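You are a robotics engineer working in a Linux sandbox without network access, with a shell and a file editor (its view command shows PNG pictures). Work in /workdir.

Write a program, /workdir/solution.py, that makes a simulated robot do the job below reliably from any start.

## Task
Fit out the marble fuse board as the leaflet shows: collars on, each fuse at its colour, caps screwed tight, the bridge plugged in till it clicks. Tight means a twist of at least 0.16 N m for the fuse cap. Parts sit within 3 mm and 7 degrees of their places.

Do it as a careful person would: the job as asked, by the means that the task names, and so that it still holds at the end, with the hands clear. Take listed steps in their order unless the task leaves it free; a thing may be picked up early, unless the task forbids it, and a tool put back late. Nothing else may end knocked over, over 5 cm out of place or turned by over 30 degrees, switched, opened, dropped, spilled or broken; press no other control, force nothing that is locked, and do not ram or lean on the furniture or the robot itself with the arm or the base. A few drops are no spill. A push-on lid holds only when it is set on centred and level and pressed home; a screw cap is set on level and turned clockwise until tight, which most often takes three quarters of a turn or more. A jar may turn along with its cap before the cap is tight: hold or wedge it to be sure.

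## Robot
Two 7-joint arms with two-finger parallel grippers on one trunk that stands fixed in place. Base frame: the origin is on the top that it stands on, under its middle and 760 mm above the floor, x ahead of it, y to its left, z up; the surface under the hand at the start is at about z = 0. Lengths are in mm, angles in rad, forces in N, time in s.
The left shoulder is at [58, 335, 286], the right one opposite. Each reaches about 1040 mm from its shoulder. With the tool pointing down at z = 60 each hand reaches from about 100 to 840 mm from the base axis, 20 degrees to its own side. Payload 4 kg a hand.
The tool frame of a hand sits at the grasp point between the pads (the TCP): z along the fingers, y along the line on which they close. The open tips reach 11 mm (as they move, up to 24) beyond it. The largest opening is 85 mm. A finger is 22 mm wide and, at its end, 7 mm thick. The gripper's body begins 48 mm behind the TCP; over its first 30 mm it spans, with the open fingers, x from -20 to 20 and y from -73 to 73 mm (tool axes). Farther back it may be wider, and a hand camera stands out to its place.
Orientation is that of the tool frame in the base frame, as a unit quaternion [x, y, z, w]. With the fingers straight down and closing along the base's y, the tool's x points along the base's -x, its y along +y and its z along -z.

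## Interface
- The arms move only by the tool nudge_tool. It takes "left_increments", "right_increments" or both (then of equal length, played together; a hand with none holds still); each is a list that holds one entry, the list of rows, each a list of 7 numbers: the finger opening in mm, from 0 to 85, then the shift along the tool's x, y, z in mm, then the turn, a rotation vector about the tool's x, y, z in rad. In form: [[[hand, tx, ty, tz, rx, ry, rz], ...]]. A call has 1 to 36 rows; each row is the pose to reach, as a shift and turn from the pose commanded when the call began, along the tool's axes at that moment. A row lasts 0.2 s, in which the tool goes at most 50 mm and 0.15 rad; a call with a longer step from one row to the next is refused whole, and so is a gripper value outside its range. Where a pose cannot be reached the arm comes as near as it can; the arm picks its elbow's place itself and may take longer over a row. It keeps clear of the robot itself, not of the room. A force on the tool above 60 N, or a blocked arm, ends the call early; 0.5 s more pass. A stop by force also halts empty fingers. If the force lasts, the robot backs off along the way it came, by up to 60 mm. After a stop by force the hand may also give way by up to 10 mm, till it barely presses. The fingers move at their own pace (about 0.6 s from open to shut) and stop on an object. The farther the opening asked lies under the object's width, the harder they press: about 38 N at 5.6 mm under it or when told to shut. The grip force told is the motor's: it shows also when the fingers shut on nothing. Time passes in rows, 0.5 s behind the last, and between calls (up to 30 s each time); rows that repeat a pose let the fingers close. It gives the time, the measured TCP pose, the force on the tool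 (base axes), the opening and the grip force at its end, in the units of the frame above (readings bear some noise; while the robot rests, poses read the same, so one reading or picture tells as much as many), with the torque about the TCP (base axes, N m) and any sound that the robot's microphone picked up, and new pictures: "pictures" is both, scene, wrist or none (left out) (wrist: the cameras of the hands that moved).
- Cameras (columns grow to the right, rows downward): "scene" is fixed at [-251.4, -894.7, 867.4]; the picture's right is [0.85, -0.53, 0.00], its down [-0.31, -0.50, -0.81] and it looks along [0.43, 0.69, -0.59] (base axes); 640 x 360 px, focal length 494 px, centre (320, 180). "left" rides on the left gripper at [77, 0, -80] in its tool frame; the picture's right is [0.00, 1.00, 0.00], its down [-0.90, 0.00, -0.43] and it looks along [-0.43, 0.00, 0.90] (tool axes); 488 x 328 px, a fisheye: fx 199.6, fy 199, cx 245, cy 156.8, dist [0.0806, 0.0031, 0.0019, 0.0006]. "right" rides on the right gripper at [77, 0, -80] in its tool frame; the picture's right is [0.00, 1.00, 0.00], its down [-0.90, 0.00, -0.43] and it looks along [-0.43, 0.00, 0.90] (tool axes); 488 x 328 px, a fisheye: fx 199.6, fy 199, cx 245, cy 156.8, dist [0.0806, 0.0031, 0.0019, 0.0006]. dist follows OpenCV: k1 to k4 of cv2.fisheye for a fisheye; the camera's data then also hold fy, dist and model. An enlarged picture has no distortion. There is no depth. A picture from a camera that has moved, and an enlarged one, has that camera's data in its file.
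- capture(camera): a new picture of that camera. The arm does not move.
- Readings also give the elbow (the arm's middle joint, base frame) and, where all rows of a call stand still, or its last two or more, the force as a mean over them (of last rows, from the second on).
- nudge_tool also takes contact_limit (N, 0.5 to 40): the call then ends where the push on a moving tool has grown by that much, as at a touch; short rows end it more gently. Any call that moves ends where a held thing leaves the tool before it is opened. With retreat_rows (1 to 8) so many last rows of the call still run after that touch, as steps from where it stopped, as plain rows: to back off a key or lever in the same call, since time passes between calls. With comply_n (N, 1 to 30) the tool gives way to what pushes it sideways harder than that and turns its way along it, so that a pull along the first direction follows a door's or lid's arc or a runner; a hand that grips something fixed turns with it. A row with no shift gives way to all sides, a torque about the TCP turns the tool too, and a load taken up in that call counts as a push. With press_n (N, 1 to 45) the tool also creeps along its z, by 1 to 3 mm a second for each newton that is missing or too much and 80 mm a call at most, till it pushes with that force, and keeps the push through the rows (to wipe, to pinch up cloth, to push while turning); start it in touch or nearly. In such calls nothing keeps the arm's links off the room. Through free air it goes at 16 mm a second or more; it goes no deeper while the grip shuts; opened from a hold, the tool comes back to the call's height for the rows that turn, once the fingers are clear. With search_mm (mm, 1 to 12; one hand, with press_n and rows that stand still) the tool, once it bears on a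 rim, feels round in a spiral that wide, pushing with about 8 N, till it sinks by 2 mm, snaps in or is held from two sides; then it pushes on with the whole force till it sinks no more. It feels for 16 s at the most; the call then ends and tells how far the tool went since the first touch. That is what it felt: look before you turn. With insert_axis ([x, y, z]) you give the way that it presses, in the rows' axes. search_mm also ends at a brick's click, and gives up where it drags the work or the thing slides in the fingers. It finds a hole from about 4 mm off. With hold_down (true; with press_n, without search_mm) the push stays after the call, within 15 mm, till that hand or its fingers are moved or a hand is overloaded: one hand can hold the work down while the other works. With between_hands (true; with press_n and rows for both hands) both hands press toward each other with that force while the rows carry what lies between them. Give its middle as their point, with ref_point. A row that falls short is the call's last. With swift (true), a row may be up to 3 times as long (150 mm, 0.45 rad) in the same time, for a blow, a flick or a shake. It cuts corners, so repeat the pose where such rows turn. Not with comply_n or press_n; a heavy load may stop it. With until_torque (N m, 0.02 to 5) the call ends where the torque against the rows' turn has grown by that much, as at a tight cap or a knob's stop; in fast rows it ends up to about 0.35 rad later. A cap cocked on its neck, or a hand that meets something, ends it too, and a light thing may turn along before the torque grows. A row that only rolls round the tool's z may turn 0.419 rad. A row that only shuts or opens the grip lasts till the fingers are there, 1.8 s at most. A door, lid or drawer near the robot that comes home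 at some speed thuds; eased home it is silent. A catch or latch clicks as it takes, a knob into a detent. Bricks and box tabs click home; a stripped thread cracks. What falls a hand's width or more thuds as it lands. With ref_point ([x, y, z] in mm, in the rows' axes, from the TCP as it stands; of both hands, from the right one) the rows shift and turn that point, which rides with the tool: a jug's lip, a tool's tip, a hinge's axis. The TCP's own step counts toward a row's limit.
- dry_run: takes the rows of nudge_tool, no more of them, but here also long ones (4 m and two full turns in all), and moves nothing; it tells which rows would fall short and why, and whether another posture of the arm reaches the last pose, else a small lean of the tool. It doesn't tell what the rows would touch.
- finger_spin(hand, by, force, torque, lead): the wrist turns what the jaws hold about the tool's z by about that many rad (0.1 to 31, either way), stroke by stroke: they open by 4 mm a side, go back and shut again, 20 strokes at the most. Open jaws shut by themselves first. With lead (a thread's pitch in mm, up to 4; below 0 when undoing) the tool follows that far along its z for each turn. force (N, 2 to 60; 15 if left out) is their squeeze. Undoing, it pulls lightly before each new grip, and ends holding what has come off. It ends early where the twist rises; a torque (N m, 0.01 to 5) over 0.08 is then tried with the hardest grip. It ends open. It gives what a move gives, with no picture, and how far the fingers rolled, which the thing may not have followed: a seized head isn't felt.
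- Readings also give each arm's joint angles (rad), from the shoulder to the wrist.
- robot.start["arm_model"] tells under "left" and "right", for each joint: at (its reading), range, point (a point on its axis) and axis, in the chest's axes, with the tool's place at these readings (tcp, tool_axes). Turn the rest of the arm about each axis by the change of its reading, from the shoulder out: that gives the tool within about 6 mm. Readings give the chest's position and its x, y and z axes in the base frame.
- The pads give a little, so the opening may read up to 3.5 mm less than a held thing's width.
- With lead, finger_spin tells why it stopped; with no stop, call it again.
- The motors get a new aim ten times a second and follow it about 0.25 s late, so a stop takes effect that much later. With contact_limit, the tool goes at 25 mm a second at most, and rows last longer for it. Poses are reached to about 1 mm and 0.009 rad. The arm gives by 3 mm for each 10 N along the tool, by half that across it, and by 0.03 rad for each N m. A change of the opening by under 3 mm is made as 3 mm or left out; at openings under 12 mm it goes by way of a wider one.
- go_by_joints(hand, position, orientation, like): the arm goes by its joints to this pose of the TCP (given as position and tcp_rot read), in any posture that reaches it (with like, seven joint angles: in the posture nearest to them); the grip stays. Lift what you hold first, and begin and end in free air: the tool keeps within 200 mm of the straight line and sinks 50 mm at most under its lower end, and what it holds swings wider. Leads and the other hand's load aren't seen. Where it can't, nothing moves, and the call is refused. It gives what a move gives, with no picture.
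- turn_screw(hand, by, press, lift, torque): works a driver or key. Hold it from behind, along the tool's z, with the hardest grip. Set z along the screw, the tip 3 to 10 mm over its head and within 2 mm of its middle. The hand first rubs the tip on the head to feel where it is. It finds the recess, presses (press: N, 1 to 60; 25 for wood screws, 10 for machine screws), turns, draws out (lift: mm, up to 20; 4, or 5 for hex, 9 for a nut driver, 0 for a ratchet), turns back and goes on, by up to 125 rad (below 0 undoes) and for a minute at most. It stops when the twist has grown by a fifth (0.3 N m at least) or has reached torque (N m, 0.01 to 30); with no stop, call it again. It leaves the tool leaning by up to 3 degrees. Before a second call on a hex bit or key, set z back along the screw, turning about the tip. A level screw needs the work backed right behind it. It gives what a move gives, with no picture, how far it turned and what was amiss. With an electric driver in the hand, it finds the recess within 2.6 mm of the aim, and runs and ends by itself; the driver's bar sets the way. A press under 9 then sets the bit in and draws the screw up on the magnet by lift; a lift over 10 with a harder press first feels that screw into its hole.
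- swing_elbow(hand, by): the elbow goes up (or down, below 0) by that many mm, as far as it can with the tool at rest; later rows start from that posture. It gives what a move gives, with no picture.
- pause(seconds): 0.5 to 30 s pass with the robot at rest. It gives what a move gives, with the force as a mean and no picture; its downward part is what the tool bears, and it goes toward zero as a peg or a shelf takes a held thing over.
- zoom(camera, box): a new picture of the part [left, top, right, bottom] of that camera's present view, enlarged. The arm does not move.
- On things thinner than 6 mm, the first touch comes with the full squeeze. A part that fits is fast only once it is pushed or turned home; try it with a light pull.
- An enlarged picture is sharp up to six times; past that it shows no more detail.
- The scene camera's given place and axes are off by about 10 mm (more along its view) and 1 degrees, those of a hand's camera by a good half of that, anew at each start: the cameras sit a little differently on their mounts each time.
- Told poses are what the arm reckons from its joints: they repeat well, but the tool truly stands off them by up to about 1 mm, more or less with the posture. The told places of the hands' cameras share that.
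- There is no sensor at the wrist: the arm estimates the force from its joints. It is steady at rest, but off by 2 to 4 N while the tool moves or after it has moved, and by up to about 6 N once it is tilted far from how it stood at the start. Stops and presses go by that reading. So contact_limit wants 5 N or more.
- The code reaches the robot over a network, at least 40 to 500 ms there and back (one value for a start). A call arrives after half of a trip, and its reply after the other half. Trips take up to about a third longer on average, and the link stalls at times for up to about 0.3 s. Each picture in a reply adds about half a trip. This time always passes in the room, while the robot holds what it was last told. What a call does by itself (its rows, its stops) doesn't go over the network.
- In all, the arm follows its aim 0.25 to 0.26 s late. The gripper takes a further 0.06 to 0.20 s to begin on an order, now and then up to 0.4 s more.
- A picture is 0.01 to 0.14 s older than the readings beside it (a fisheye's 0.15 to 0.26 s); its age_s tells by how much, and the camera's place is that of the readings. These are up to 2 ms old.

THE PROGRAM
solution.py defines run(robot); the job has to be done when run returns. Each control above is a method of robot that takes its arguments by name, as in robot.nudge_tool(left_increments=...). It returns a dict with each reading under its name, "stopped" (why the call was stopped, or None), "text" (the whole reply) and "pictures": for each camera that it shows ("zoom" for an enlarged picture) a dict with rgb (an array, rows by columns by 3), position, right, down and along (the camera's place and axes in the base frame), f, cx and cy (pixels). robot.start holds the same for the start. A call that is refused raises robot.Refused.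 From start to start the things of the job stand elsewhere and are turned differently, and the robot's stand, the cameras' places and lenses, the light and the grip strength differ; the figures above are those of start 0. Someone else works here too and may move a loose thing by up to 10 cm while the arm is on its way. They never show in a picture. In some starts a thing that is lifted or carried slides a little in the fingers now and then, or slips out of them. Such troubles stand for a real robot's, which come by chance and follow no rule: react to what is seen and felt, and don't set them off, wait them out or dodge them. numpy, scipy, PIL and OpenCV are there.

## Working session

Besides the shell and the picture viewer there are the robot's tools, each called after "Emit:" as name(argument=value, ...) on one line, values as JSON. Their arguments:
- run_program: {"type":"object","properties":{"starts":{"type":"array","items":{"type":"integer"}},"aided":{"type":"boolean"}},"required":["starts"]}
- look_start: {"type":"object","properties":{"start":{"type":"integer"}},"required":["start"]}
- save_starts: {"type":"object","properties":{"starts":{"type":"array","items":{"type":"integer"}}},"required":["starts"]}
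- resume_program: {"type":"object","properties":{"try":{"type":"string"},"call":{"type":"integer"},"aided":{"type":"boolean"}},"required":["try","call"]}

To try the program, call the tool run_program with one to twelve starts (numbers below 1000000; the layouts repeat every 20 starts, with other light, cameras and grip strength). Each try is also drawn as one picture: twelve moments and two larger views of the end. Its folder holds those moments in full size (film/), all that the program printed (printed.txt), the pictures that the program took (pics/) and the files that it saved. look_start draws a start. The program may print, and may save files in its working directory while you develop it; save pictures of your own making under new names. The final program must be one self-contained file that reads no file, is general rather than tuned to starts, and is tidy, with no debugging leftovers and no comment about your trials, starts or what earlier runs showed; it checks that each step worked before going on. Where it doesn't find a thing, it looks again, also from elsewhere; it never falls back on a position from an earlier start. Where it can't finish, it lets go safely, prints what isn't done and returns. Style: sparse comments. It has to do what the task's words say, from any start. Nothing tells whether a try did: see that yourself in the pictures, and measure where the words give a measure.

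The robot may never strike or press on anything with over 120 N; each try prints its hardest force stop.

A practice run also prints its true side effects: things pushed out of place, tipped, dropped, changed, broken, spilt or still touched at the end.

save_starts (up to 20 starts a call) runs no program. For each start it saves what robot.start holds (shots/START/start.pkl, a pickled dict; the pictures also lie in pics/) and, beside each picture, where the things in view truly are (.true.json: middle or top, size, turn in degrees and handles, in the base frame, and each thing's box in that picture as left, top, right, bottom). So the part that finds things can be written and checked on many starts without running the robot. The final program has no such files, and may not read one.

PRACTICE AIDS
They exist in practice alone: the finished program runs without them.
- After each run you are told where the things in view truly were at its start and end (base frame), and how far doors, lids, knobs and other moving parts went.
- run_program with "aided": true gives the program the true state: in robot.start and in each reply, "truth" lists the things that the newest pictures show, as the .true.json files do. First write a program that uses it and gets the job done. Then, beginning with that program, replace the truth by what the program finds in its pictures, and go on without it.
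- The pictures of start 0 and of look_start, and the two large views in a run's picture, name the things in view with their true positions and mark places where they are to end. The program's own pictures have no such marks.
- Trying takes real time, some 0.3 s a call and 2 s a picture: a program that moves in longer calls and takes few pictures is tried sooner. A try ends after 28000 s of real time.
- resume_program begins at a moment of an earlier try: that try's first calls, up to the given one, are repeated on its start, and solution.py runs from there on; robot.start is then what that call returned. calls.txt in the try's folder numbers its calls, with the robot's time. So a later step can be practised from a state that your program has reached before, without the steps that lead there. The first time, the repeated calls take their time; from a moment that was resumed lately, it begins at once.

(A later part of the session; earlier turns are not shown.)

Emit:
run_program(starts=[100,101,102,103,104,107,109,112,113,115,118,119], aided=true)

```text
start 100: the program ran to its end; ended at 604 s after 309 calls; force stops 0; side effects: none; picture: runs/010_start100/film.png
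truly, at the start (base frame, mm): marble fuse board middle [257.0, 17.0, 30.0], turned -87.0 degrees; socket collar middle [225.0, 365.0, 19.0], turned -90.0 degrees; green fuse middle [300.0, 290.0, 35.0], turned -90.0 degrees; socket collar middle [225.0, 290.0, 19.0], turned -90.0 degrees; red fuse middle [300.0, 215.0, 35.0], turned -90.0 degrees; socket collar middle [209.0, 183.0, 19.0], turned -104.0 degrees; blue fuse middle [300.0, 365.0, 35.0], turned -90.0 degrees; two pin bridge middle [304.0, -374.0, 9.0], turned -139.0 degrees; fuse cap middle [282.0, -205.0, 28.0], turned 88.0 degrees; fuse cap middle [225.0, -230.0, 28.0], turned -90.0 degrees; fuse cap middle [188.0, -328.0, 28.0], turned -70.0 degrees; nutcracker lever middle [602.0, 448.0, 200.0], turned to 100.0 degrees (shut 0.0, open 100.0); coffee mill crank middle [600.0, 36.0, 237.0], turned to 0.0 degrees (shut 0.0, open 360.0); nutcracker middle [463.0, 448.0, 29.0], turned -90.0 degrees; fuse board leaflet middle [584.0, -157.0, 133.0], turned -89.0 degrees; crisper box middle [425.0, 606.0, 86.0], turned -90.0 degrees
truly, at the end (base frame, mm): marble fuse board middle [255.0, 17.0, 30.0], turned -88.0 degrees; socket collar middle [239.0, 84.0, 45.0], turned -97.0 degrees; green fuse middle [239.0, 84.0, 53.0], turned -85.0 degrees; socket collar middle [241.0, 17.0, 45.0], turned -87.0 degrees; red fuse middle [242.0, 16.0, 53.0], turned -92.0 degrees; socket collar middle [243.0, -52.0, 45.0], turned -88.0 degrees; blue fuse middle [245.0, -51.0, 53.0], turned -70.0 degrees; two pin bridge middle [307.0, -47.0, 45.0], turned 93.0 degrees; fuse cap middle [241.0, 16.0, 66.0], turned 108.0 degrees; fuse cap middle [244.0, -52.0, 66.0], turned -58.0 degrees; fuse cap middle [239.0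, 84.0, 66.0], turned -89.0 degrees; nutcracker lever middle [602.0, 448.0, 200.0], turned to 100.0 degrees (shut 0.0, open 100.0); fuse rack middle [260.0, 290.0, 16.0], turned -90.0 degrees; crisper box middle [425.0, 606.0, 86.0], turned -90.0 degrees; nutcracker middle [463.0, 448.0, 29.0], turned -90.0 degrees; cap board middle [260.0, -229.0, 13.0], turned -90.0 degrees
truly, parts that move: nutcracker lever turns from 0 (shut) to 100 (open) degrees: 100 at the start, 100 to 100 on the way, 100 at the end; coffee mill crank turns from 0 (shut) to 360 (open) degrees: 0 at the start, 0 to 0 on the way, 0 at the end
bridge: the arm fell short
The fuse board is fitted out.
sim time 604 real 3026

start 101: the program ran to its end; ended at 699 s after 380 calls; force stops 0; side effects: none; picture: runs/010_start101/film.png
truly, at the start (base frame, mm): marble fuse board middle [310.0, 80.0, 30.0], turned -90.0 degrees; socket collar middle [257.0, 451.0, 19.0], turned 144.0 degrees; green fuse middle [350.0, 340.0, 35.0], turned -90.0 degrees; socket collar middle [275.0, 340.0, 19.0], turned -90.0 degrees; red fuse middle [350.0, 265.0, 35.0], turned -90.0 degrees; socket collar middle [275.0, 265.0, 19.0], turned -90.0 degrees; blue fuse middle [350.0, 415.0, 35.0], turned -90.0 degrees; two pin bridge middle [341.0, -329.0, 9.0], turned -53.0 degrees; fuse cap middle [247.0, -104.0, 28.0], turned 131.0 degrees; fuse cap middle [239.0, -175.0, 28.0], turned -89.0 degrees; fuse cap middle [252.0, -349.0, 18.0], turned 43.0 degrees; nutcracker lever middle [653.0, 498.0, 200.0], turned to 100.0 degrees (shut 0.0, open 100.0); coffee mill crank middle [650.0, 86.0, 237.0], turned to 0.0 degrees (shut 0.0, open 360.0); fuse board leaflet middle [662.0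, -124.0, 133.0], turned -92.0 degrees; crisper box middle [475.0, 656.0, 86.0], turned -90.0 degrees; nutcracker middle [513.0, 498.0, 29.0], turned -90.0 degrees
truly, at the end (base frame, mm): marble fuse board middle [310.0, 80.0, 30.0], turned -91.0 degrees; socket collar middle [294.0, 12.0, 45.0], turned 134.0 degrees; green fuse middle [298.0, 149.0, 53.0], turned -108.0 degrees; socket collar middle [297.0, 148.0, 45.0], turned -115.0 degrees; red fuse middle [297.0, 80.0, 53.0], turned -134.0 degrees; socket collar middle [296.0, 81.0, 45.0], turned -75.0 degrees; blue fuse middle [295.0, 12.0, 53.0], turned 150.0 degrees; two pin bridge middle [358.0, 13.0, 45.0], turned -91.0 degrees; fuse cap middle [296.0, 80.0, 66.0], turned -82.0 degrees; fuse cap middle [295.0, 12.0, 66.0], turned 60.0 degrees; fuse rack middle [310.0, 340.0, 16.0], turned -90.0 degrees; nutcracker lever middle [653.0, 498.0, 200.0], turned to 100.0 degrees (shut 0.0, open 100.0); crisper box middle [475.0, 656.0, 86.0], turned -90.0 degrees; cap board middle [304.0, -178.0, 13.0], turned -89.0 degrees; nutcracker middle [513.0, 498.0, 29.0], turned -90.0 degrees
truly, parts that move: nutcracker lever turns from 0 (shut) to 100 (open) degrees: 100 at the start, 100 to 100 on the way, 100 at the end; coffee mill crank turns from 0 (shut) to 360 (open) degrees: 0 at the start, 0 to 0 on the way, 0 at the end
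cap on the green socket: the part slipped out of the fingers
cap on the green socket: the fingers did not close on the part
The fuse board is fitted out.
sim time 699 real 3273

start 102: the program ran to its end; ended at 847 s after 449 calls; force stops 0; side effects: none; picture: runs/010_start102/film.png
truly, at the start (base frame, mm): marble fuse board middle [281.0, 25.0, 30.0], turned 80.0 degrees; socket collar middle [225.0, 365.0, 19.0], turned -90.0 degrees; green fuse middle [300.0, 290.0, 35.0], turned -90.0 degrees; socket collar middle [225.0, 290.0, 19.0], turned -90.0 degrees; red fuse middle [300.0, 215.0, 35.0], turned -90.0 degrees; socket collar middle [202.0, 219.0, 19.0], turned 12.0 degrees; blue fuse middle [300.0, 365.0, 35.0], turned -90.0 degrees; two pin bridge middle [284.0, -376.0, 9.0], turned 78.0 degrees; fuse cap middle [194.0, -206.0, 28.0], turned 162.0 degrees; fuse cap middle [268.0, -233.0, 28.0], turned 36.0 degrees; fuse cap middle [209.0, -427.0, 18.0], turned -50.0 degrees; nutcracker lever middle [603.0, 448.0, 200.0], turned to 100.0 degrees (shut 0.0, open 100.0); coffee mill crank middle [600.0, 36.0, 237.0], turned to 0.0 degrees (shut 0.0, open 360.0); nutcracker middle [463.0, 448.0, 29.0], turned -90.0 degrees; fuse board leaflet middle [597.0, -159.0, 133.0], turned -87.0 degrees; crisper box middle [425.0, 606.0, 86.0], turned -90.0 degrees
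truly, at the end (base frame, mm): marble fuse board middle [280.0, 24.0, 30.0], turned 74.0 degrees; socket collar middle [312.0, 86.0, 45.0], turned -59.0 degrees; green fuse middle [275.0, -45.0, 53.0], turned -70.0 degrees; socket collar middle [274.0, -45.0, 45.0], turned -58.0 degrees; red fuse middle [294.0, 21.0, 53.0], turned -138.0 degrees; socket collar middle [293.0, 21.0, 45.0], turned 54.0 degrees; blue fuse middle [312.0, 86.0, 53.0], turned -64.0 degrees; two pin bridge middle [251.0, 101.0, 45.0], turned 74.0 degrees; fuse cap middle [275.0, -45.0, 66.0], turned 122.0 degrees; fuse cap middle [293.0, 21.0, 66.0], turned 49.0 degrees; fuse cap middle [312.0, 86.0, 66.0], turned -75.0 degrees; nutcracker lever middle [603.0, 448.0, 200.0], turned to 100.0 degrees (shut 0.0, open 100.0); crisper box middle [425.0, 606.0, 86.0], turned -90.0 degrees; fuse rack middle [260.0, 274.0, 16.0], turned -92.0 degrees; nutcracker middle [463.0, 448.0, 29.0], turned -90.0 degrees; cap board middle [260.0, -230.0, 13.0], turned -90.0 degrees
truly, parts that move: nutcracker lever turns from 0 (shut) to 100 (open) degrees: 100 at the start, 100 to 100 on the way, 100 at the end; coffee mill crank turns from 0 (shut) to 360 (open) degrees: 0 at the start, 0 to 0 on the way, 0 at the end
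collar on the green socket: the part does not show in its place
collar on the green socket: the fingers did not close on the part
cap on the blue socket: go_by_joints was refused: it found no way there; nothing moved
cap on the blue socket: the arm did not get to its place
bridge: the taking hand touched something
bridge: the other hand cannot take the part over
The fuse board is fitted out.
sim time 847 real 4079

start 103: the program ran to its end; ended at 673 s after 334 calls; force stops 0; side effects: none; picture: runs/010_start103/film.png
truly, at the start (base frame, mm): marble fuse board middle [352.0, -17.0, 30.0], turned 85.0 degrees; socket collar middle [271.0, 325.0, 19.0], turned 25.0 degrees; green fuse middle [416.0, 211.0, 11.0], turned 92.0 degrees; socket collar middle [275.0, 240.0, 19.0], turned -90.0 degrees; red fuse middle [350.0, 165.0, 35.0], turned -90.0 degrees; socket collar middle [275.0, 165.0, 19.0], turned -90.0 degrees; blue fuse middle [350.0, 315.0, 35.0], turned -90.0 degrees; two pin bridge middle [350.0, -355.0, 33.0], turned -90.0 degrees; fuse cap middle [271.0, -238.0, 28.0], turned 47.0 degrees; fuse cap middle [332.0, -298.0, 28.0], turned 4.0 degrees; fuse cap middle [248.0, -382.0, 28.0], turned -179.0 degrees; nutcracker lever middle [653.0, 398.0, 200.0], turned to 100.0 degrees (shut 0.0, open 100.0); coffee mill crank middle [650.0, -14.0, 237.0], turned to 0.0 degrees (shut 0.0, open 360.0); fuse rack middle [310.0, 240.0, 16.0], turned -90.0 degrees; nutcracker middle [513.0, 398.0, 29.0], turned -90.0 degrees; fuse board leaflet middle [630.0, -332.0, 133.0], turned -81.0 degrees
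truly, at the end (base frame, mm): marble fuse board middle [348.0, -20.0, 30.0], turned 87.0 degrees; socket collar middle [358.0, -89.0, 45.0], turned 48.0 degrees; green fuse middle [358.0, -88.0, 53.0], turned -171.0 degrees; socket collar middle [362.0, -20.0, 45.0], turned -87.0 degrees; red fuse middle [362.0, -21.0, 53.0], turned -93.0 degrees; socket collar middle [366.0, 48.0, 45.0], turned -56.0 degrees; blue fuse middle [366.0, 48.0, 53.0], turned -72.0 degrees; two pin bridge middle [303.0, 49.0, 45.0], turned -94.0 degrees; fuse cap middle [366.0, 48.0, 66.0], turned 128.0 degrees; fuse cap middle [358.0, -88.0, 66.0], turned 78.0 degrees; fuse cap middle [362.0, -20.0, 66.0], turned 173.0 degrees; crisper box middle [475.0, 556.0, 86.0], turned -90.0 degrees; cap board middle [310.0, -280.0, 13.0], turned -90.0 degrees; fuse rack middle [310.0, 240.0, 16.0], turned -90.0 degrees; nutcracker lever middle [653.0, 398.0, 200.0], turned to 100.0 degrees (shut 0.0, open 100.0); nutcracker middle [513.0, 398.0, 29.0], turned -90.0 degrees
truly, parts that move: nutcracker lever turns from 0 (shut) to 100 (open) degrees: 100 at the start, 100 to 100 on the way, 100 at the end; coffee mill crank turns from 0 (shut) to 360 (open) degrees: 0 at the start, 0 to 0 on the way, 0 at the end
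cap on the red socket: the fingers did not close on the part
bridge: the arm fell short
The fuse board is fitted out.
sim time 672 real 3274

start 104: the program ran to its end; ended at 900 s after 547 calls; force stops 0; side effects: none; picture: runs/010_start104/film.png
truly, at the start (base frame, mm): marble fuse board middle [211.0, 20.0, 30.0], turned -96.0 degrees; socket collar middle [176.0, 402.0, 19.0], turned -177.0 degrees; green fuse middle [250.0, 290.0, 35.0], turned -90.0 degrees; socket collar middle [175.0, 290.0, 19.0], turned -90.0 degrees; red fuse middle [250.0, 215.0, 35.0], turned -90.0 degrees; socket collar middle [175.0, 215.0, 19.0], turned -90.0 degrees; blue fuse middle [206.0, 345.0, 35.0], turned 43.0 degrees; two pin bridge middle [213.0, -288.0, 19.0], turned -13.0 degrees; fuse cap middle [175.0, -155.0, 28.0], turned -90.0 degrees; fuse cap middle [139.0, -243.0, 28.0], turned 30.0 degrees; fuse cap middle [198.0, -400.0, 18.0], turned 48.0 degrees; coffee mill crank middle [550.0, 36.0, 237.0], turned to 0.0 degrees (shut 0.0, open 360.0); nutcracker lever middle [553.0, 448.0, 200.0], turned to 100.0 degrees (shut 0.0, open 100.0); fuse board leaflet middle [537.0, -290.0, 133.0], turned -94.0 degrees; nutcracker middle [413.0, 448.0, 29.0], turned -90.0 degrees; fuse rack middle [210.0, 290.0, 16.0], turned -90.0 degrees
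truly, at the end (base frame, mm): marble fuse board middle [211.0, 21.0, 30.0], turned -96.0 degrees; socket collar middle [203.0, 90.0, 45.0], turned 180.0 degrees; green fuse middle [204.0, 90.0, 53.0], turned -75.0 degrees; socket collar middle [197.0, 23.0, 45.0], turned -85.0 degrees; red fuse middle [197.0, 22.0, 53.0], turned -78.0 degrees; socket collar middle [190.0, -46.0, 45.0], turned -42.0 degrees; blue fuse middle [190.0, -45.0, 53.0], turned 84.0 degrees; two pin bridge middle [214.0, -288.0, 19.0], turned -13.0 degrees; fuse cap middle [190.0, -45.0, 66.0], turned -78.0 degrees; fuse cap middle [197.0, 22.0, 66.0], turned -33.0 degrees; fuse cap middle [204.0, 90.0, 66.0], turned 8.0 degrees; nutcracker lever middle [553.0, 448.0, 200.0], turned to 100.0 degrees (shut 0.0, open 100.0); crisper box middle [375.0, 606.0, 86.0], turned -90.0 degrees; nutcracker middle [413.0, 448.0, 29.0], turned -90.0 degrees; fuse board leaflet middle [537.0, -290.0, 133.0], turned -94.0 degrees; fuse rack middle [210.0, 290.0, 16.0], turned -90.0 degrees
truly, parts that move: coffee mill crank turns from 0 (shut) to 360 (open) degrees: 0 at the start, 0 to 0 on the way, 0 at the end; nutcracker lever turns from 0 (shut) to 100 (open) degrees: 100 at the start, 100 to 100 on the way, 100 at the end
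bridge: no such part is to be found within reach
bridge: no such part is to be found within reach
bridge: no such part is to be found within reach
bridge: no such part is to be found within reach
Not done: bridge
ABORT time limit
sim time 900 real 3861

start 107: the program ran to its end; ended at 593 s after 311 calls; force stops 0; side effects: none; picture: runs/010_start107/film.png
truly, at the start (base frame, mm): marble fuse board middle [259.0, 20.0, 30.0], turned -92.0 degrees; socket collar middle [211.0, 398.0, 19.0], turned -146.0 degrees; green fuse middle [330.0, 318.0, 35.0], turned 27.0 degrees; socket collar middle [239.0, 298.0, 19.0], turned -170.0 degrees; red fuse middle [300.0, 215.0, 35.0], turned -90.0 degrees; socket collar middle [240.0, 193.0, 19.0], turned -146.0 degrees; blue fuse middle [300.0, 365.0, 35.0], turned -90.0 degrees; two pin bridge middle [282.0, -382.0, 9.0], turned -176.0 degrees; fuse cap middle [218.0, -142.0, 28.0], turned -77.0 degrees; fuse cap middle [250.0, -225.0, 28.0], turned 43.0 degrees; fuse cap middle [200.0, -336.0, 28.0], turned 88.0 degrees; nutcracker lever middle [602.0, 448.0, 200.0], turned to 100.0 degrees (shut 0.0, open 100.0); nutcracker middle [463.0, 448.0, 29.0], turned -90.0 degrees; coffee mill crank middle [600.0, 36.0, 237.0], turned to 0.0 degrees (shut 0.0, open 360.0); crisper box middle [425.0, 606.0, 86.0], turned -90.0 degrees; fuse rack middle [260.0, 290.0, 16.0], turned -90.0 degrees
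truly, at the end (base frame, mm): marble fuse board middle [258.0, 21.0, 30.0], turned -92.0 degrees; socket collar middle [245.0, 22.0, 45.0], turned -140.0 degrees; green fuse middle [247.0, 89.0, 53.0], turned -5.0 degrees; socket collar middle [246.0, 90.0, 45.0], turned -160.0 degrees; red fuse middle [244.0, 22.0, 53.0], turned -81.0 degrees; socket collar middle [242.0, -46.0, 45.0], turned -154.0 degrees; blue fuse middle [242.0, -46.0, 53.0], turned -83.0 degrees; two pin bridge middle [305.0, -46.0, 46.0], turned 87.0 degrees; fuse cap middle [242.0, -46.0, 66.0], turned -33.0 degrees; fuse cap middle [244.0, 22.0, 66.0], turned 61.0 degrees; fuse cap middle [247.0, 90.0, 66.0], turned 58.0 degrees; nutcracker lever middle [602.0, 448.0, 200.0], turned to 100.0 degrees (shut 0.0, open 100.0); fuse rack middle [260.0, 290.0, 16.0], turned -90.0 degrees; crisper box middle [425.0, 606.0, 86.0], turned -90.0 degrees; nutcracker middle [463.0, 448.0, 29.0], turned -90.0 degrees; fuse board leaflet middle [581.0, -302.0, 133.0], turned -93.0 degrees
truly, parts that move: nutcracker lever turns from 0 (shut) to 100 (open) degrees: 100 at the start, 100 to 100 on the way, 100 at the end; coffee mill crank turns from 0 (shut) to 360 (open) degrees: 0 at the start, 0 to 0 on the way, 0 at the end
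bridge: the arm fell short
The fuse board is fitted out.
sim time 593 real 2985

start 109: the program ran to its end; ended at 732 s after 373 calls; force stops 0; side effects: none; picture: runs/010_start109/film.png
truly, at the start (base frame, mm): marble fuse board middle [352.0, 29.0, 30.0], turned 57.0 degrees; socket collar middle [275.0, 431.0, 9.0], turned -37.0 degrees; green fuse middle [350.0, 290.0, 35.0], turned -90.0 degrees; socket collar middle [239.0, 314.0, 19.0], turned -137.0 degrees; red fuse middle [350.0, 215.0, 35.0], turned -90.0 degrees; socket collar middle [275.0, 215.0, 19.0], turned -90.0 degrees; blue fuse middle [350.0, 365.0, 35.0], turned -90.0 degrees; two pin bridge middle [318.0, -367.0, 9.0], turned -90.0 degrees; fuse cap middle [300.0, -157.0, 28.0], turned -172.0 degrees; fuse cap middle [243.0, -222.0, 28.0], turned -38.0 degrees; fuse cap middle [207.0, -410.0, 18.0], turned -7.0 degrees; coffee mill crank middle [650.0, 36.0, 237.0], turned to 0.0 degrees (shut 0.0, open 360.0); fuse board leaflet middle [636.0, -269.0, 133.0], turned -91.0 degrees; fuse rack middle [310.0, 290.0, 16.0], turned -90.0 degrees; cap board middle [310.0, -230.0, 13.0], turned -90.0 degrees; nutcracker lever middle [653.0, 448.0, 200.0], turned to 100.0 degrees (shut 0.0, open 100.0)
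truly, at the end (base frame, mm): marble fuse board middle [353.0, 28.0, 30.0], turned 57.0 degrees; socket collar middle [402.0, 77.0, 45.0], turned -50.0 degrees; green fuse middle [327.0, -37.0, 53.0], turned -152.0 degrees; socket collar middle [364.0, 21.0, 45.0], turned -96.0 degrees; red fuse middle [365.0, 21.0, 53.0], turned -60.0 degrees; socket collar middle [327.0, -36.0, 45.0], turned 176.0 degrees; blue fuse middle [402.0, 78.0, 53.0], turned -121.0 degrees; two pin bridge middle [318.0, -367.0, 9.0], turned -90.0 degrees; fuse cap middle [365.0, 20.0, 66.0], turned -125.0 degrees; fuse cap middle [327.0, -36.0, 66.0], turned -75.0 degrees; fuse cap middle [402.0, 77.0, 66.0], turned -78.0 degrees; fuse rack middle [310.0, 290.0, 16.0], turned -90.0 degrees; crisper box middle [475.0, 607.0, 86.0], turned -90.0 degrees; cap board middle [310.0, -230.0, 13.0], turned -90.0 degrees; nutcracker lever middle [653.0, 448.0, 200.0], turned to 100.0 degrees (shut 0.0, open 100.0); nutcracker middle [513.0, 448.0, 29.0], turned -90.0 degrees
truly, parts that move: coffee mill crank turns from 0 (shut) to 360 (open) degrees: 0 at the start, 0 to 0 on the way, 0 at the end; nutcracker lever turns from 0 (shut) to 100 (open) degrees: 100 at the start, 100 to 100 on the way, 100 at the end
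finding the board: the board does not look as it should
bridge: there is no room to take the part
bridge: there is no room to take the part
bridge: there is no room to take the part
bridge: there is no room to take the part
bridge: there is no room to take the part
bridge: there is no room to take the part
bridge: there is no room to take the part
bridge: there is no room to take the part
Not done: bridge
sim time 732 real 3446

start 112: the program ran to its end; ended at 596 s after 320 calls; force stops 0; side effects: none; picture: runs/010_start112/film.png
truly, at the start (base frame, mm): marble fuse board middle [296.0, -68.0, 30.0], turned -25.0 degrees; socket collar middle [213.0, 325.0, 14.0], turned -127.0 degrees; green fuse middle [300.0, 190.0, 35.0], turned -90.0 degrees; socket collar middle [217.0, 242.0, 19.0], turned 127.0 degrees; red fuse middle [300.0, 115.0, 35.0], turned -90.0 degrees; socket collar middle [225.0, 115.0, 19.0], turned -90.0 degrees; blue fuse middle [300.0, 265.0, 35.0], turned -90.0 degrees; two pin bridge middle [256.0, -375.0, 19.0], turned -89.0 degrees; fuse cap middle [212.0, -226.0, 28.0], turned -177.0 degrees; fuse cap middle [245.0, -307.0, 28.0], turned -160.0 degrees; fuse cap middle [247.0, -434.0, 28.0], turned -176.0 degrees; fuse board leaflet middle [580.0, -345.0, 133.0], turned -86.0 degrees; nutcracker lever middle [602.0, 348.0, 200.0], turned to 100.0 degrees (shut 0.0, open 100.0); coffee mill crank middle [600.0, -64.0, 237.0], turned to 0.0 degrees (shut 0.0, open 360.0); nutcracker middle [463.0, 348.0, 29.0], turned -90.0 degrees; fuse rack middle [260.0, 190.0, 16.0], turned -90.0 degrees
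truly, at the end (base frame, mm): marble fuse board middle [294.0, -67.0, 30.0], turned -24.0 degrees; socket collar middle [351.0, -108.0, 45.0], turned -42.0 degrees; green fuse middle [227.0, -52.0, 53.0], turned -70.0 degrees; socket collar middle [226.0, -52.0, 45.0], turned 147.0 degrees; red fuse middle [288.0, -80.0, 53.0], turned -128.0 degrees; socket collar middle [288.0, -80.0, 45.0], turned -52.0 degrees; blue fuse middle [350.0, -108.0, 53.0], turned -67.0 degrees; two pin bridge middle [375.0, -50.0, 45.0], turned 156.0 degrees; fuse cap middle [351.0, -108.0, 66.0], turned 163.0 degrees; fuse cap middle [227.0, -52.0, 66.0], turned -166.0 degrees; fuse cap middle [289.0, -80.0, 66.0], turned -157.0 degrees; crisper box middle [412.0, 520.0, 85.0], turned -95.0 degrees; nutcracker lever middle [602.0, 348.0, 200.0], turned to 100.0 degrees (shut 0.0, open 100.0); cap board middle [251.0, -325.0, 13.0], turned -88.0 degrees; fuse board leaflet middle [580.0, -345.0, 133.0], turned -86.0 degrees; nutcracker middle [463.0, 348.0, 29.0], turned -90.0 degrees
truly, parts that move: nutcracker lever turns from 0 (shut) to 100 (open) degrees: 100 at the start, 100 to 100 on the way, 100 at the end; coffee mill crank turns from 0 (shut) to 360 (open) degrees: 0 at the start, 0 to 0 on the way, 0 at the end
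The fuse board is fitted out.
sim time 596 real 2930

start 113: the program ran to its end; ended at 642 s after 313 calls; force stops 0; side effects: none; picture: runs/010_start113/film.png
truly, at the start (base frame, mm): marble fuse board middle [277.0, -11.0, 30.0], turned 0.0 degrees; socket collar middle [195.0, 414.0, 15.0], turned -37.0 degrees; green fuse middle [300.0, 290.0, 35.0], turned -90.0 degrees; socket collar middle [225.0, 290.0, 19.0], turned -90.0 degrees; red fuse middle [300.0, 215.0, 35.0], turned -90.0 degrees; socket collar middle [225.0, 215.0, 19.0], turned -90.0 degrees; blue fuse middle [300.0, 365.0, 35.0], turned -90.0 degrees; two pin bridge middle [317.0, -389.0, 9.0], turned 80.0 degrees; fuse cap middle [252.0, -186.0, 28.0], turned -61.0 degrees; fuse cap middle [194.0, -248.0, 28.0], turned 174.0 degrees; fuse cap middle [216.0, -322.0, 28.0], turned -63.0 degrees; nutcracker lever middle [603.0, 448.0, 200.0], turned to 100.0 degrees (shut 0.0, open 100.0); coffee mill crank middle [600.0, 36.0, 237.0], turned to 0.0 degrees (shut 0.0, open 360.0); fuse board leaflet middle [612.0, -291.0, 133.0], turned -92.0 degrees; nutcracker middle [463.0, 448.0, 29.0], turned -90.0 degrees; cap board middle [256.0, -258.0, 13.0], turned -82.0 degrees
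truly, at the end (base frame, mm): marble fuse board middle [276.0, -10.0, 30.0], turned 0.0 degrees; socket collar middle [345.0, -25.0, 45.0], turned 180.0 degrees; green fuse middle [209.0, -23.0, 53.0], turned -128.0 degrees; socket collar middle [208.0, -24.0, 45.0], turned -104.0 degrees; red fuse middle [276.0, -24.0, 53.0], turned -104.0 degrees; socket collar middle [276.0, -24.0, 45.0], turned -63.0 degrees; blue fuse middle [345.0, -25.0, 53.0], turned -82.0 degrees; two pin bridge middle [342.0, 39.0, 45.0], turned 179.0 degrees; fuse cap middle [344.0, -24.0, 66.0], turned -46.0 degrees; fuse cap middle [276.0, -24.0, 66.0], turned -158.0 degrees; fuse cap middle [208.0, -24.0, 66.0], turned -81.0 degrees; nutcracker lever middle [603.0, 448.0, 200.0], turned to 100.0 degrees (shut 0.0, open 100.0); fuse rack middle [260.0, 290.0, 16.0], turned -90.0 degrees; crisper box middle [425.0, 606.0, 86.0], turned -90.0 degrees; cap board middle [256.0, -258.0, 13.0], turned -82.0 degrees; nutcracker middle [463.0, 448.0, 29.0], turned -90.0 degrees
truly, parts that move: nutcracker lever turns from 0 (shut) to 100 (open) degrees: 100 at the start, 100 to 100 on the way, 100 at the end; coffee mill crank turns from 0 (shut) to 360 (open) degrees: 0 at the start, 0 to 0 on the way, 0 at the end
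The fuse board is fitted out.
sim time 642 real 3226

start 115: the program ran to its end; ended at 553 s after 293 calls; force stops 0; side effects: none; picture: runs/010_start115/film.png
truly, at the start (base frame, mm): marble fuse board middle [341.0, -18.0, 30.0], turned -76.0 degrees; socket collar middle [275.0, 315.0, 19.0], turned -90.0 degrees; green fuse middle [350.0, 240.0, 35.0], turned -90.0 degrees; socket collar middle [275.0, 240.0, 19.0], turned -90.0 degrees; red fuse middle [350.0, 165.0, 35.0], turned -90.0 degrees; socket collar middle [267.0, 158.0, 19.0], turned -81.0 degrees; blue fuse middle [350.0, 315.0, 35.0], turned -90.0 degrees; two pin bridge middle [348.0, -372.0, 33.0], turned -93.0 degrees; fuse cap middle [325.0, -230.0, 28.0], turned 177.0 degrees; fuse cap middle [251.0, -313.0, 28.0], turned -131.0 degrees; fuse cap middle [281.0, -390.0, 28.0], turned 25.0 degrees; coffee mill crank middle [650.0, -14.0, 237.0], turned to 0.0 degrees (shut 0.0, open 360.0); fuse board leaflet middle [623.0, -330.0, 133.0], turned -101.0 degrees; cap board middle [312.0, -295.0, 13.0], turned -93.0 degrees; fuse rack middle [310.0, 240.0, 16.0], turned -90.0 degrees; nutcracker lever middle [652.0, 398.0, 200.0], turned to 100.0 degrees (shut 0.0, open 100.0)
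truly, at the end (base frame, mm): marble fuse board middle [341.0, -18.0, 30.0], turned -76.0 degrees; socket collar middle [310.0, 45.0, 45.0], turned -121.0 degrees; green fuse middle [312.0, 45.0, 53.0], turned -95.0 degrees; socket collar middle [327.0, -21.0, 45.0], turned -65.0 degrees; red fuse middle [328.0, -21.0, 53.0], turned -104.0 degrees; socket collar middle [344.0, -87.0, 45.0], turned -48.0 degrees; blue fuse middle [344.0, -87.0, 53.0], turned -166.0 degrees; two pin bridge middle [405.0, -70.0, 45.0], turned -76.0 degrees; fuse cap middle [344.0, -87.0, 66.0], turned 162.0 degrees; fuse cap middle [311.0, 45.0, 66.0], turned -143.0 degrees; fuse cap middle [328.0, -21.0, 66.0], turned 64.0 degrees; crisper box middle [475.0, 556.0, 86.0], turned -90.0 degrees; cap board middle [312.0, -295.0, 13.0], turned -93.0 degrees; fuse rack middle [310.0, 240.0, 16.0], turned -90.0 degrees; nutcracker lever middle [652.0, 398.0, 200.0], turned to 100.0 degrees (shut 0.0, open 100.0); nutcracker middle [513.0, 398.0, 29.0], turned -90.0 degrees
truly, parts that move: coffee mill crank turns from 0 (shut) to 360 (open) degrees: 0 at the start, 0 to 0 on the way, 0 at the end; nutcracker lever turns from 0 (shut) to 100 (open) degrees: 100 at the start, 100 to 100 on the way, 100 at the end
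The fuse board is fitted out.
sim time 553 real 2842

start 118: the program ran to its end; ended at 614 s after 316 calls; force stops 0; side effects: none; picture: runs/010_start118/film.png
truly, at the start (base frame, mm): marble fuse board middle [316.0, 48.0, 30.0], turned -87.0 degrees; socket collar middle [275.0, 365.0, 19.0], turned -90.0 degrees; green fuse middle [410.0, 312.0, 11.0], turned -91.0 degrees; socket collar middle [275.0, 290.0, 19.0], turned -90.0 degrees; red fuse middle [350.0, 215.0, 35.0], turned -90.0 degrees; socket collar middle [275.0, 215.0, 19.0], turned -90.0 degrees; blue fuse middle [350.0, 365.0, 35.0], turned -90.0 degrees; two pin bridge middle [344.0, -338.0, 33.0], turned -91.0 degrees; fuse cap middle [321.0, -178.0, 28.0], turned 130.0 degrees; fuse cap middle [312.0, -273.0, 28.0], turned -143.0 degrees; fuse cap middle [290.0, -351.0, 28.0], turned 47.0 degrees; nutcracker lever middle [653.0, 448.0, 200.0], turned to 100.0 degrees (shut 0.0, open 100.0); coffee mill crank middle [650.0, 36.0, 237.0], turned to 0.0 degrees (shut 0.0, open 360.0); fuse board leaflet middle [640.0, -284.0, 133.0], turned -83.0 degrees; nutcracker middle [513.0, 448.0, 29.0], turned -90.0 degrees; cap board middle [305.0, -263.0, 13.0], turned -91.0 degrees
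truly, at the end (base frame, mm): marble fuse board middle [315.0, 48.0, 30.0], turned -88.0 degrees; socket collar middle [301.0, 48.0, 45.0], turned -121.0 degrees; green fuse middle [299.0, 116.0, 53.0], turned 0.0 degrees; socket collar middle [298.0, 116.0, 45.0], turned -56.0 degrees; red fuse middle [301.0, 48.0, 53.0], turned -106.0 degrees; socket collar middle [304.0, -20.0, 45.0], turned -53.0 degrees; blue fuse middle [304.0, -20.0, 53.0], turned -118.0 degrees; two pin bridge middle [367.0, -16.0, 45.0], turned -86.0 degrees; fuse cap middle [304.0, -20.0, 66.0], turned 157.0 degrees; fuse cap middle [301.0, 48.0, 66.0], turned -117.0 degrees; fuse cap middle [298.0, 116.0, 66.0], turned 22.0 degrees; fuse rack middle [310.0, 290.0, 16.0], turned -90.0 degrees; cap board middle [305.0, -263.0, 13.0], turned -91.0 degrees; crisper box middle [475.0, 606.0, 86.0], turned -90.0 degrees; nutcracker lever middle [653.0, 448.0, 200.0], turned to 100.0 degrees (shut 0.0, open 100.0); nutcracker middle [513.0, 448.0, 29.0], turned -90.0 degrees
truly, parts that move: nutcracker lever turns from 0 (shut) to 100 (open) degrees: 100 at the start, 100 to 100 on the way, 100 at the end; coffee mill crank turns from 0 (shut) to 360 (open) degrees: 0 at the start, 0 to 0 on the way, 0 at the end
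The fuse board is fitted out.
sim time 614 real 2997

start 119: the program ran to its end; ended at 620 s after 329 calls; force stops 0; side effects: none; picture: runs/010_start119/film.png
truly, at the start (base frame, mm): marble fuse board middle [257.0, 30.0, 30.0], turned -91.0 degrees; socket collar middle [222.0, 420.0, 15.0], turned 141.0 degrees; green fuse middle [300.0, 290.0, 35.0], turned -90.0 degrees; socket collar middle [225.0, 290.0, 19.0], turned -90.0 degrees; red fuse middle [300.0, 215.0, 35.0], turned -90.0 degrees; socket collar middle [225.0, 191.0, 19.0], turned -118.0 degrees; blue fuse middle [300.0, 365.0, 35.0], turned -90.0 degrees; two pin bridge middle [352.0, -345.0, 11.0], turned -134.0 degrees; fuse cap middle [190.0, -199.0, 28.0], turned -69.0 degrees; fuse cap middle [266.0, -245.0, 28.0], turned 94.0 degrees; fuse cap middle [257.0, -343.0, 28.0], turned 124.0 degrees; coffee mill crank middle [600.0, 36.0, 237.0], turned to 0.0 degrees (shut 0.0, open 360.0); fuse board leaflet middle [586.0, -224.0, 133.0], turned -87.0 degrees; nutcracker lever middle [602.0, 448.0, 200.0], turned to 100.0 degrees (shut 0.0, open 100.0); fuse rack middle [260.0, 290.0, 16.0], turned -90.0 degrees; cap board middle [260.0, -230.0, 13.0], turned -90.0 degrees
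truly, at the end (base frame, mm): marble fuse board middle [256.0, 30.0, 30.0], turned -91.0 degrees; socket collar middle [241.0, -39.0, 45.0], turned 92.0 degrees; green fuse middle [243.0, 98.0, 53.0], turned -94.0 degrees; socket collar middle [243.0, 97.0, 45.0], turned -76.0 degrees; red fuse middle [242.0, 29.0, 53.0], turned -151.0 degrees; socket collar middle [241.0, 29.0, 45.0], turned -115.0 degrees; blue fuse middle [241.0, -38.0, 53.0], turned -76.0 degrees; two pin bridge middle [304.0, -37.0, 45.0], turned 89.0 degrees; fuse cap middle [241.0, -38.0, 66.0], turned -82.0 degrees; fuse cap middle [242.0, 30.0, 66.0], turned 113.0 degrees; fuse cap middle [243.0, 98.0, 66.0], turned 106.0 degrees; nutcracker lever middle [602.0, 448.0, 200.0], turned to 100.0 degrees (shut 0.0, open 100.0); fuse rack middle [260.0, 291.0, 16.0], turned -90.0 degrees; crisper box middle [422.0, 619.0, 85.0], turned -94.0 degrees; nutcracker middle [463.0, 448.0, 29.0], turned -90.0 degrees; cap board middle [260.0, -230.0, 13.0], turned -90.0 degrees
truly, parts that move: coffee mill crank turns from 0 (shut) to 360 (open) degrees: 0 at the start, 0 to 0 on the way, 0 at the end; nutcracker lever turns from 0 (shut) to 100 (open) degrees: 100 at the start, 100 to 100 on the way, 100 at the end
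bridge: the arm fell short
The fuse board is fitted out.
sim time 620 real 3084
```

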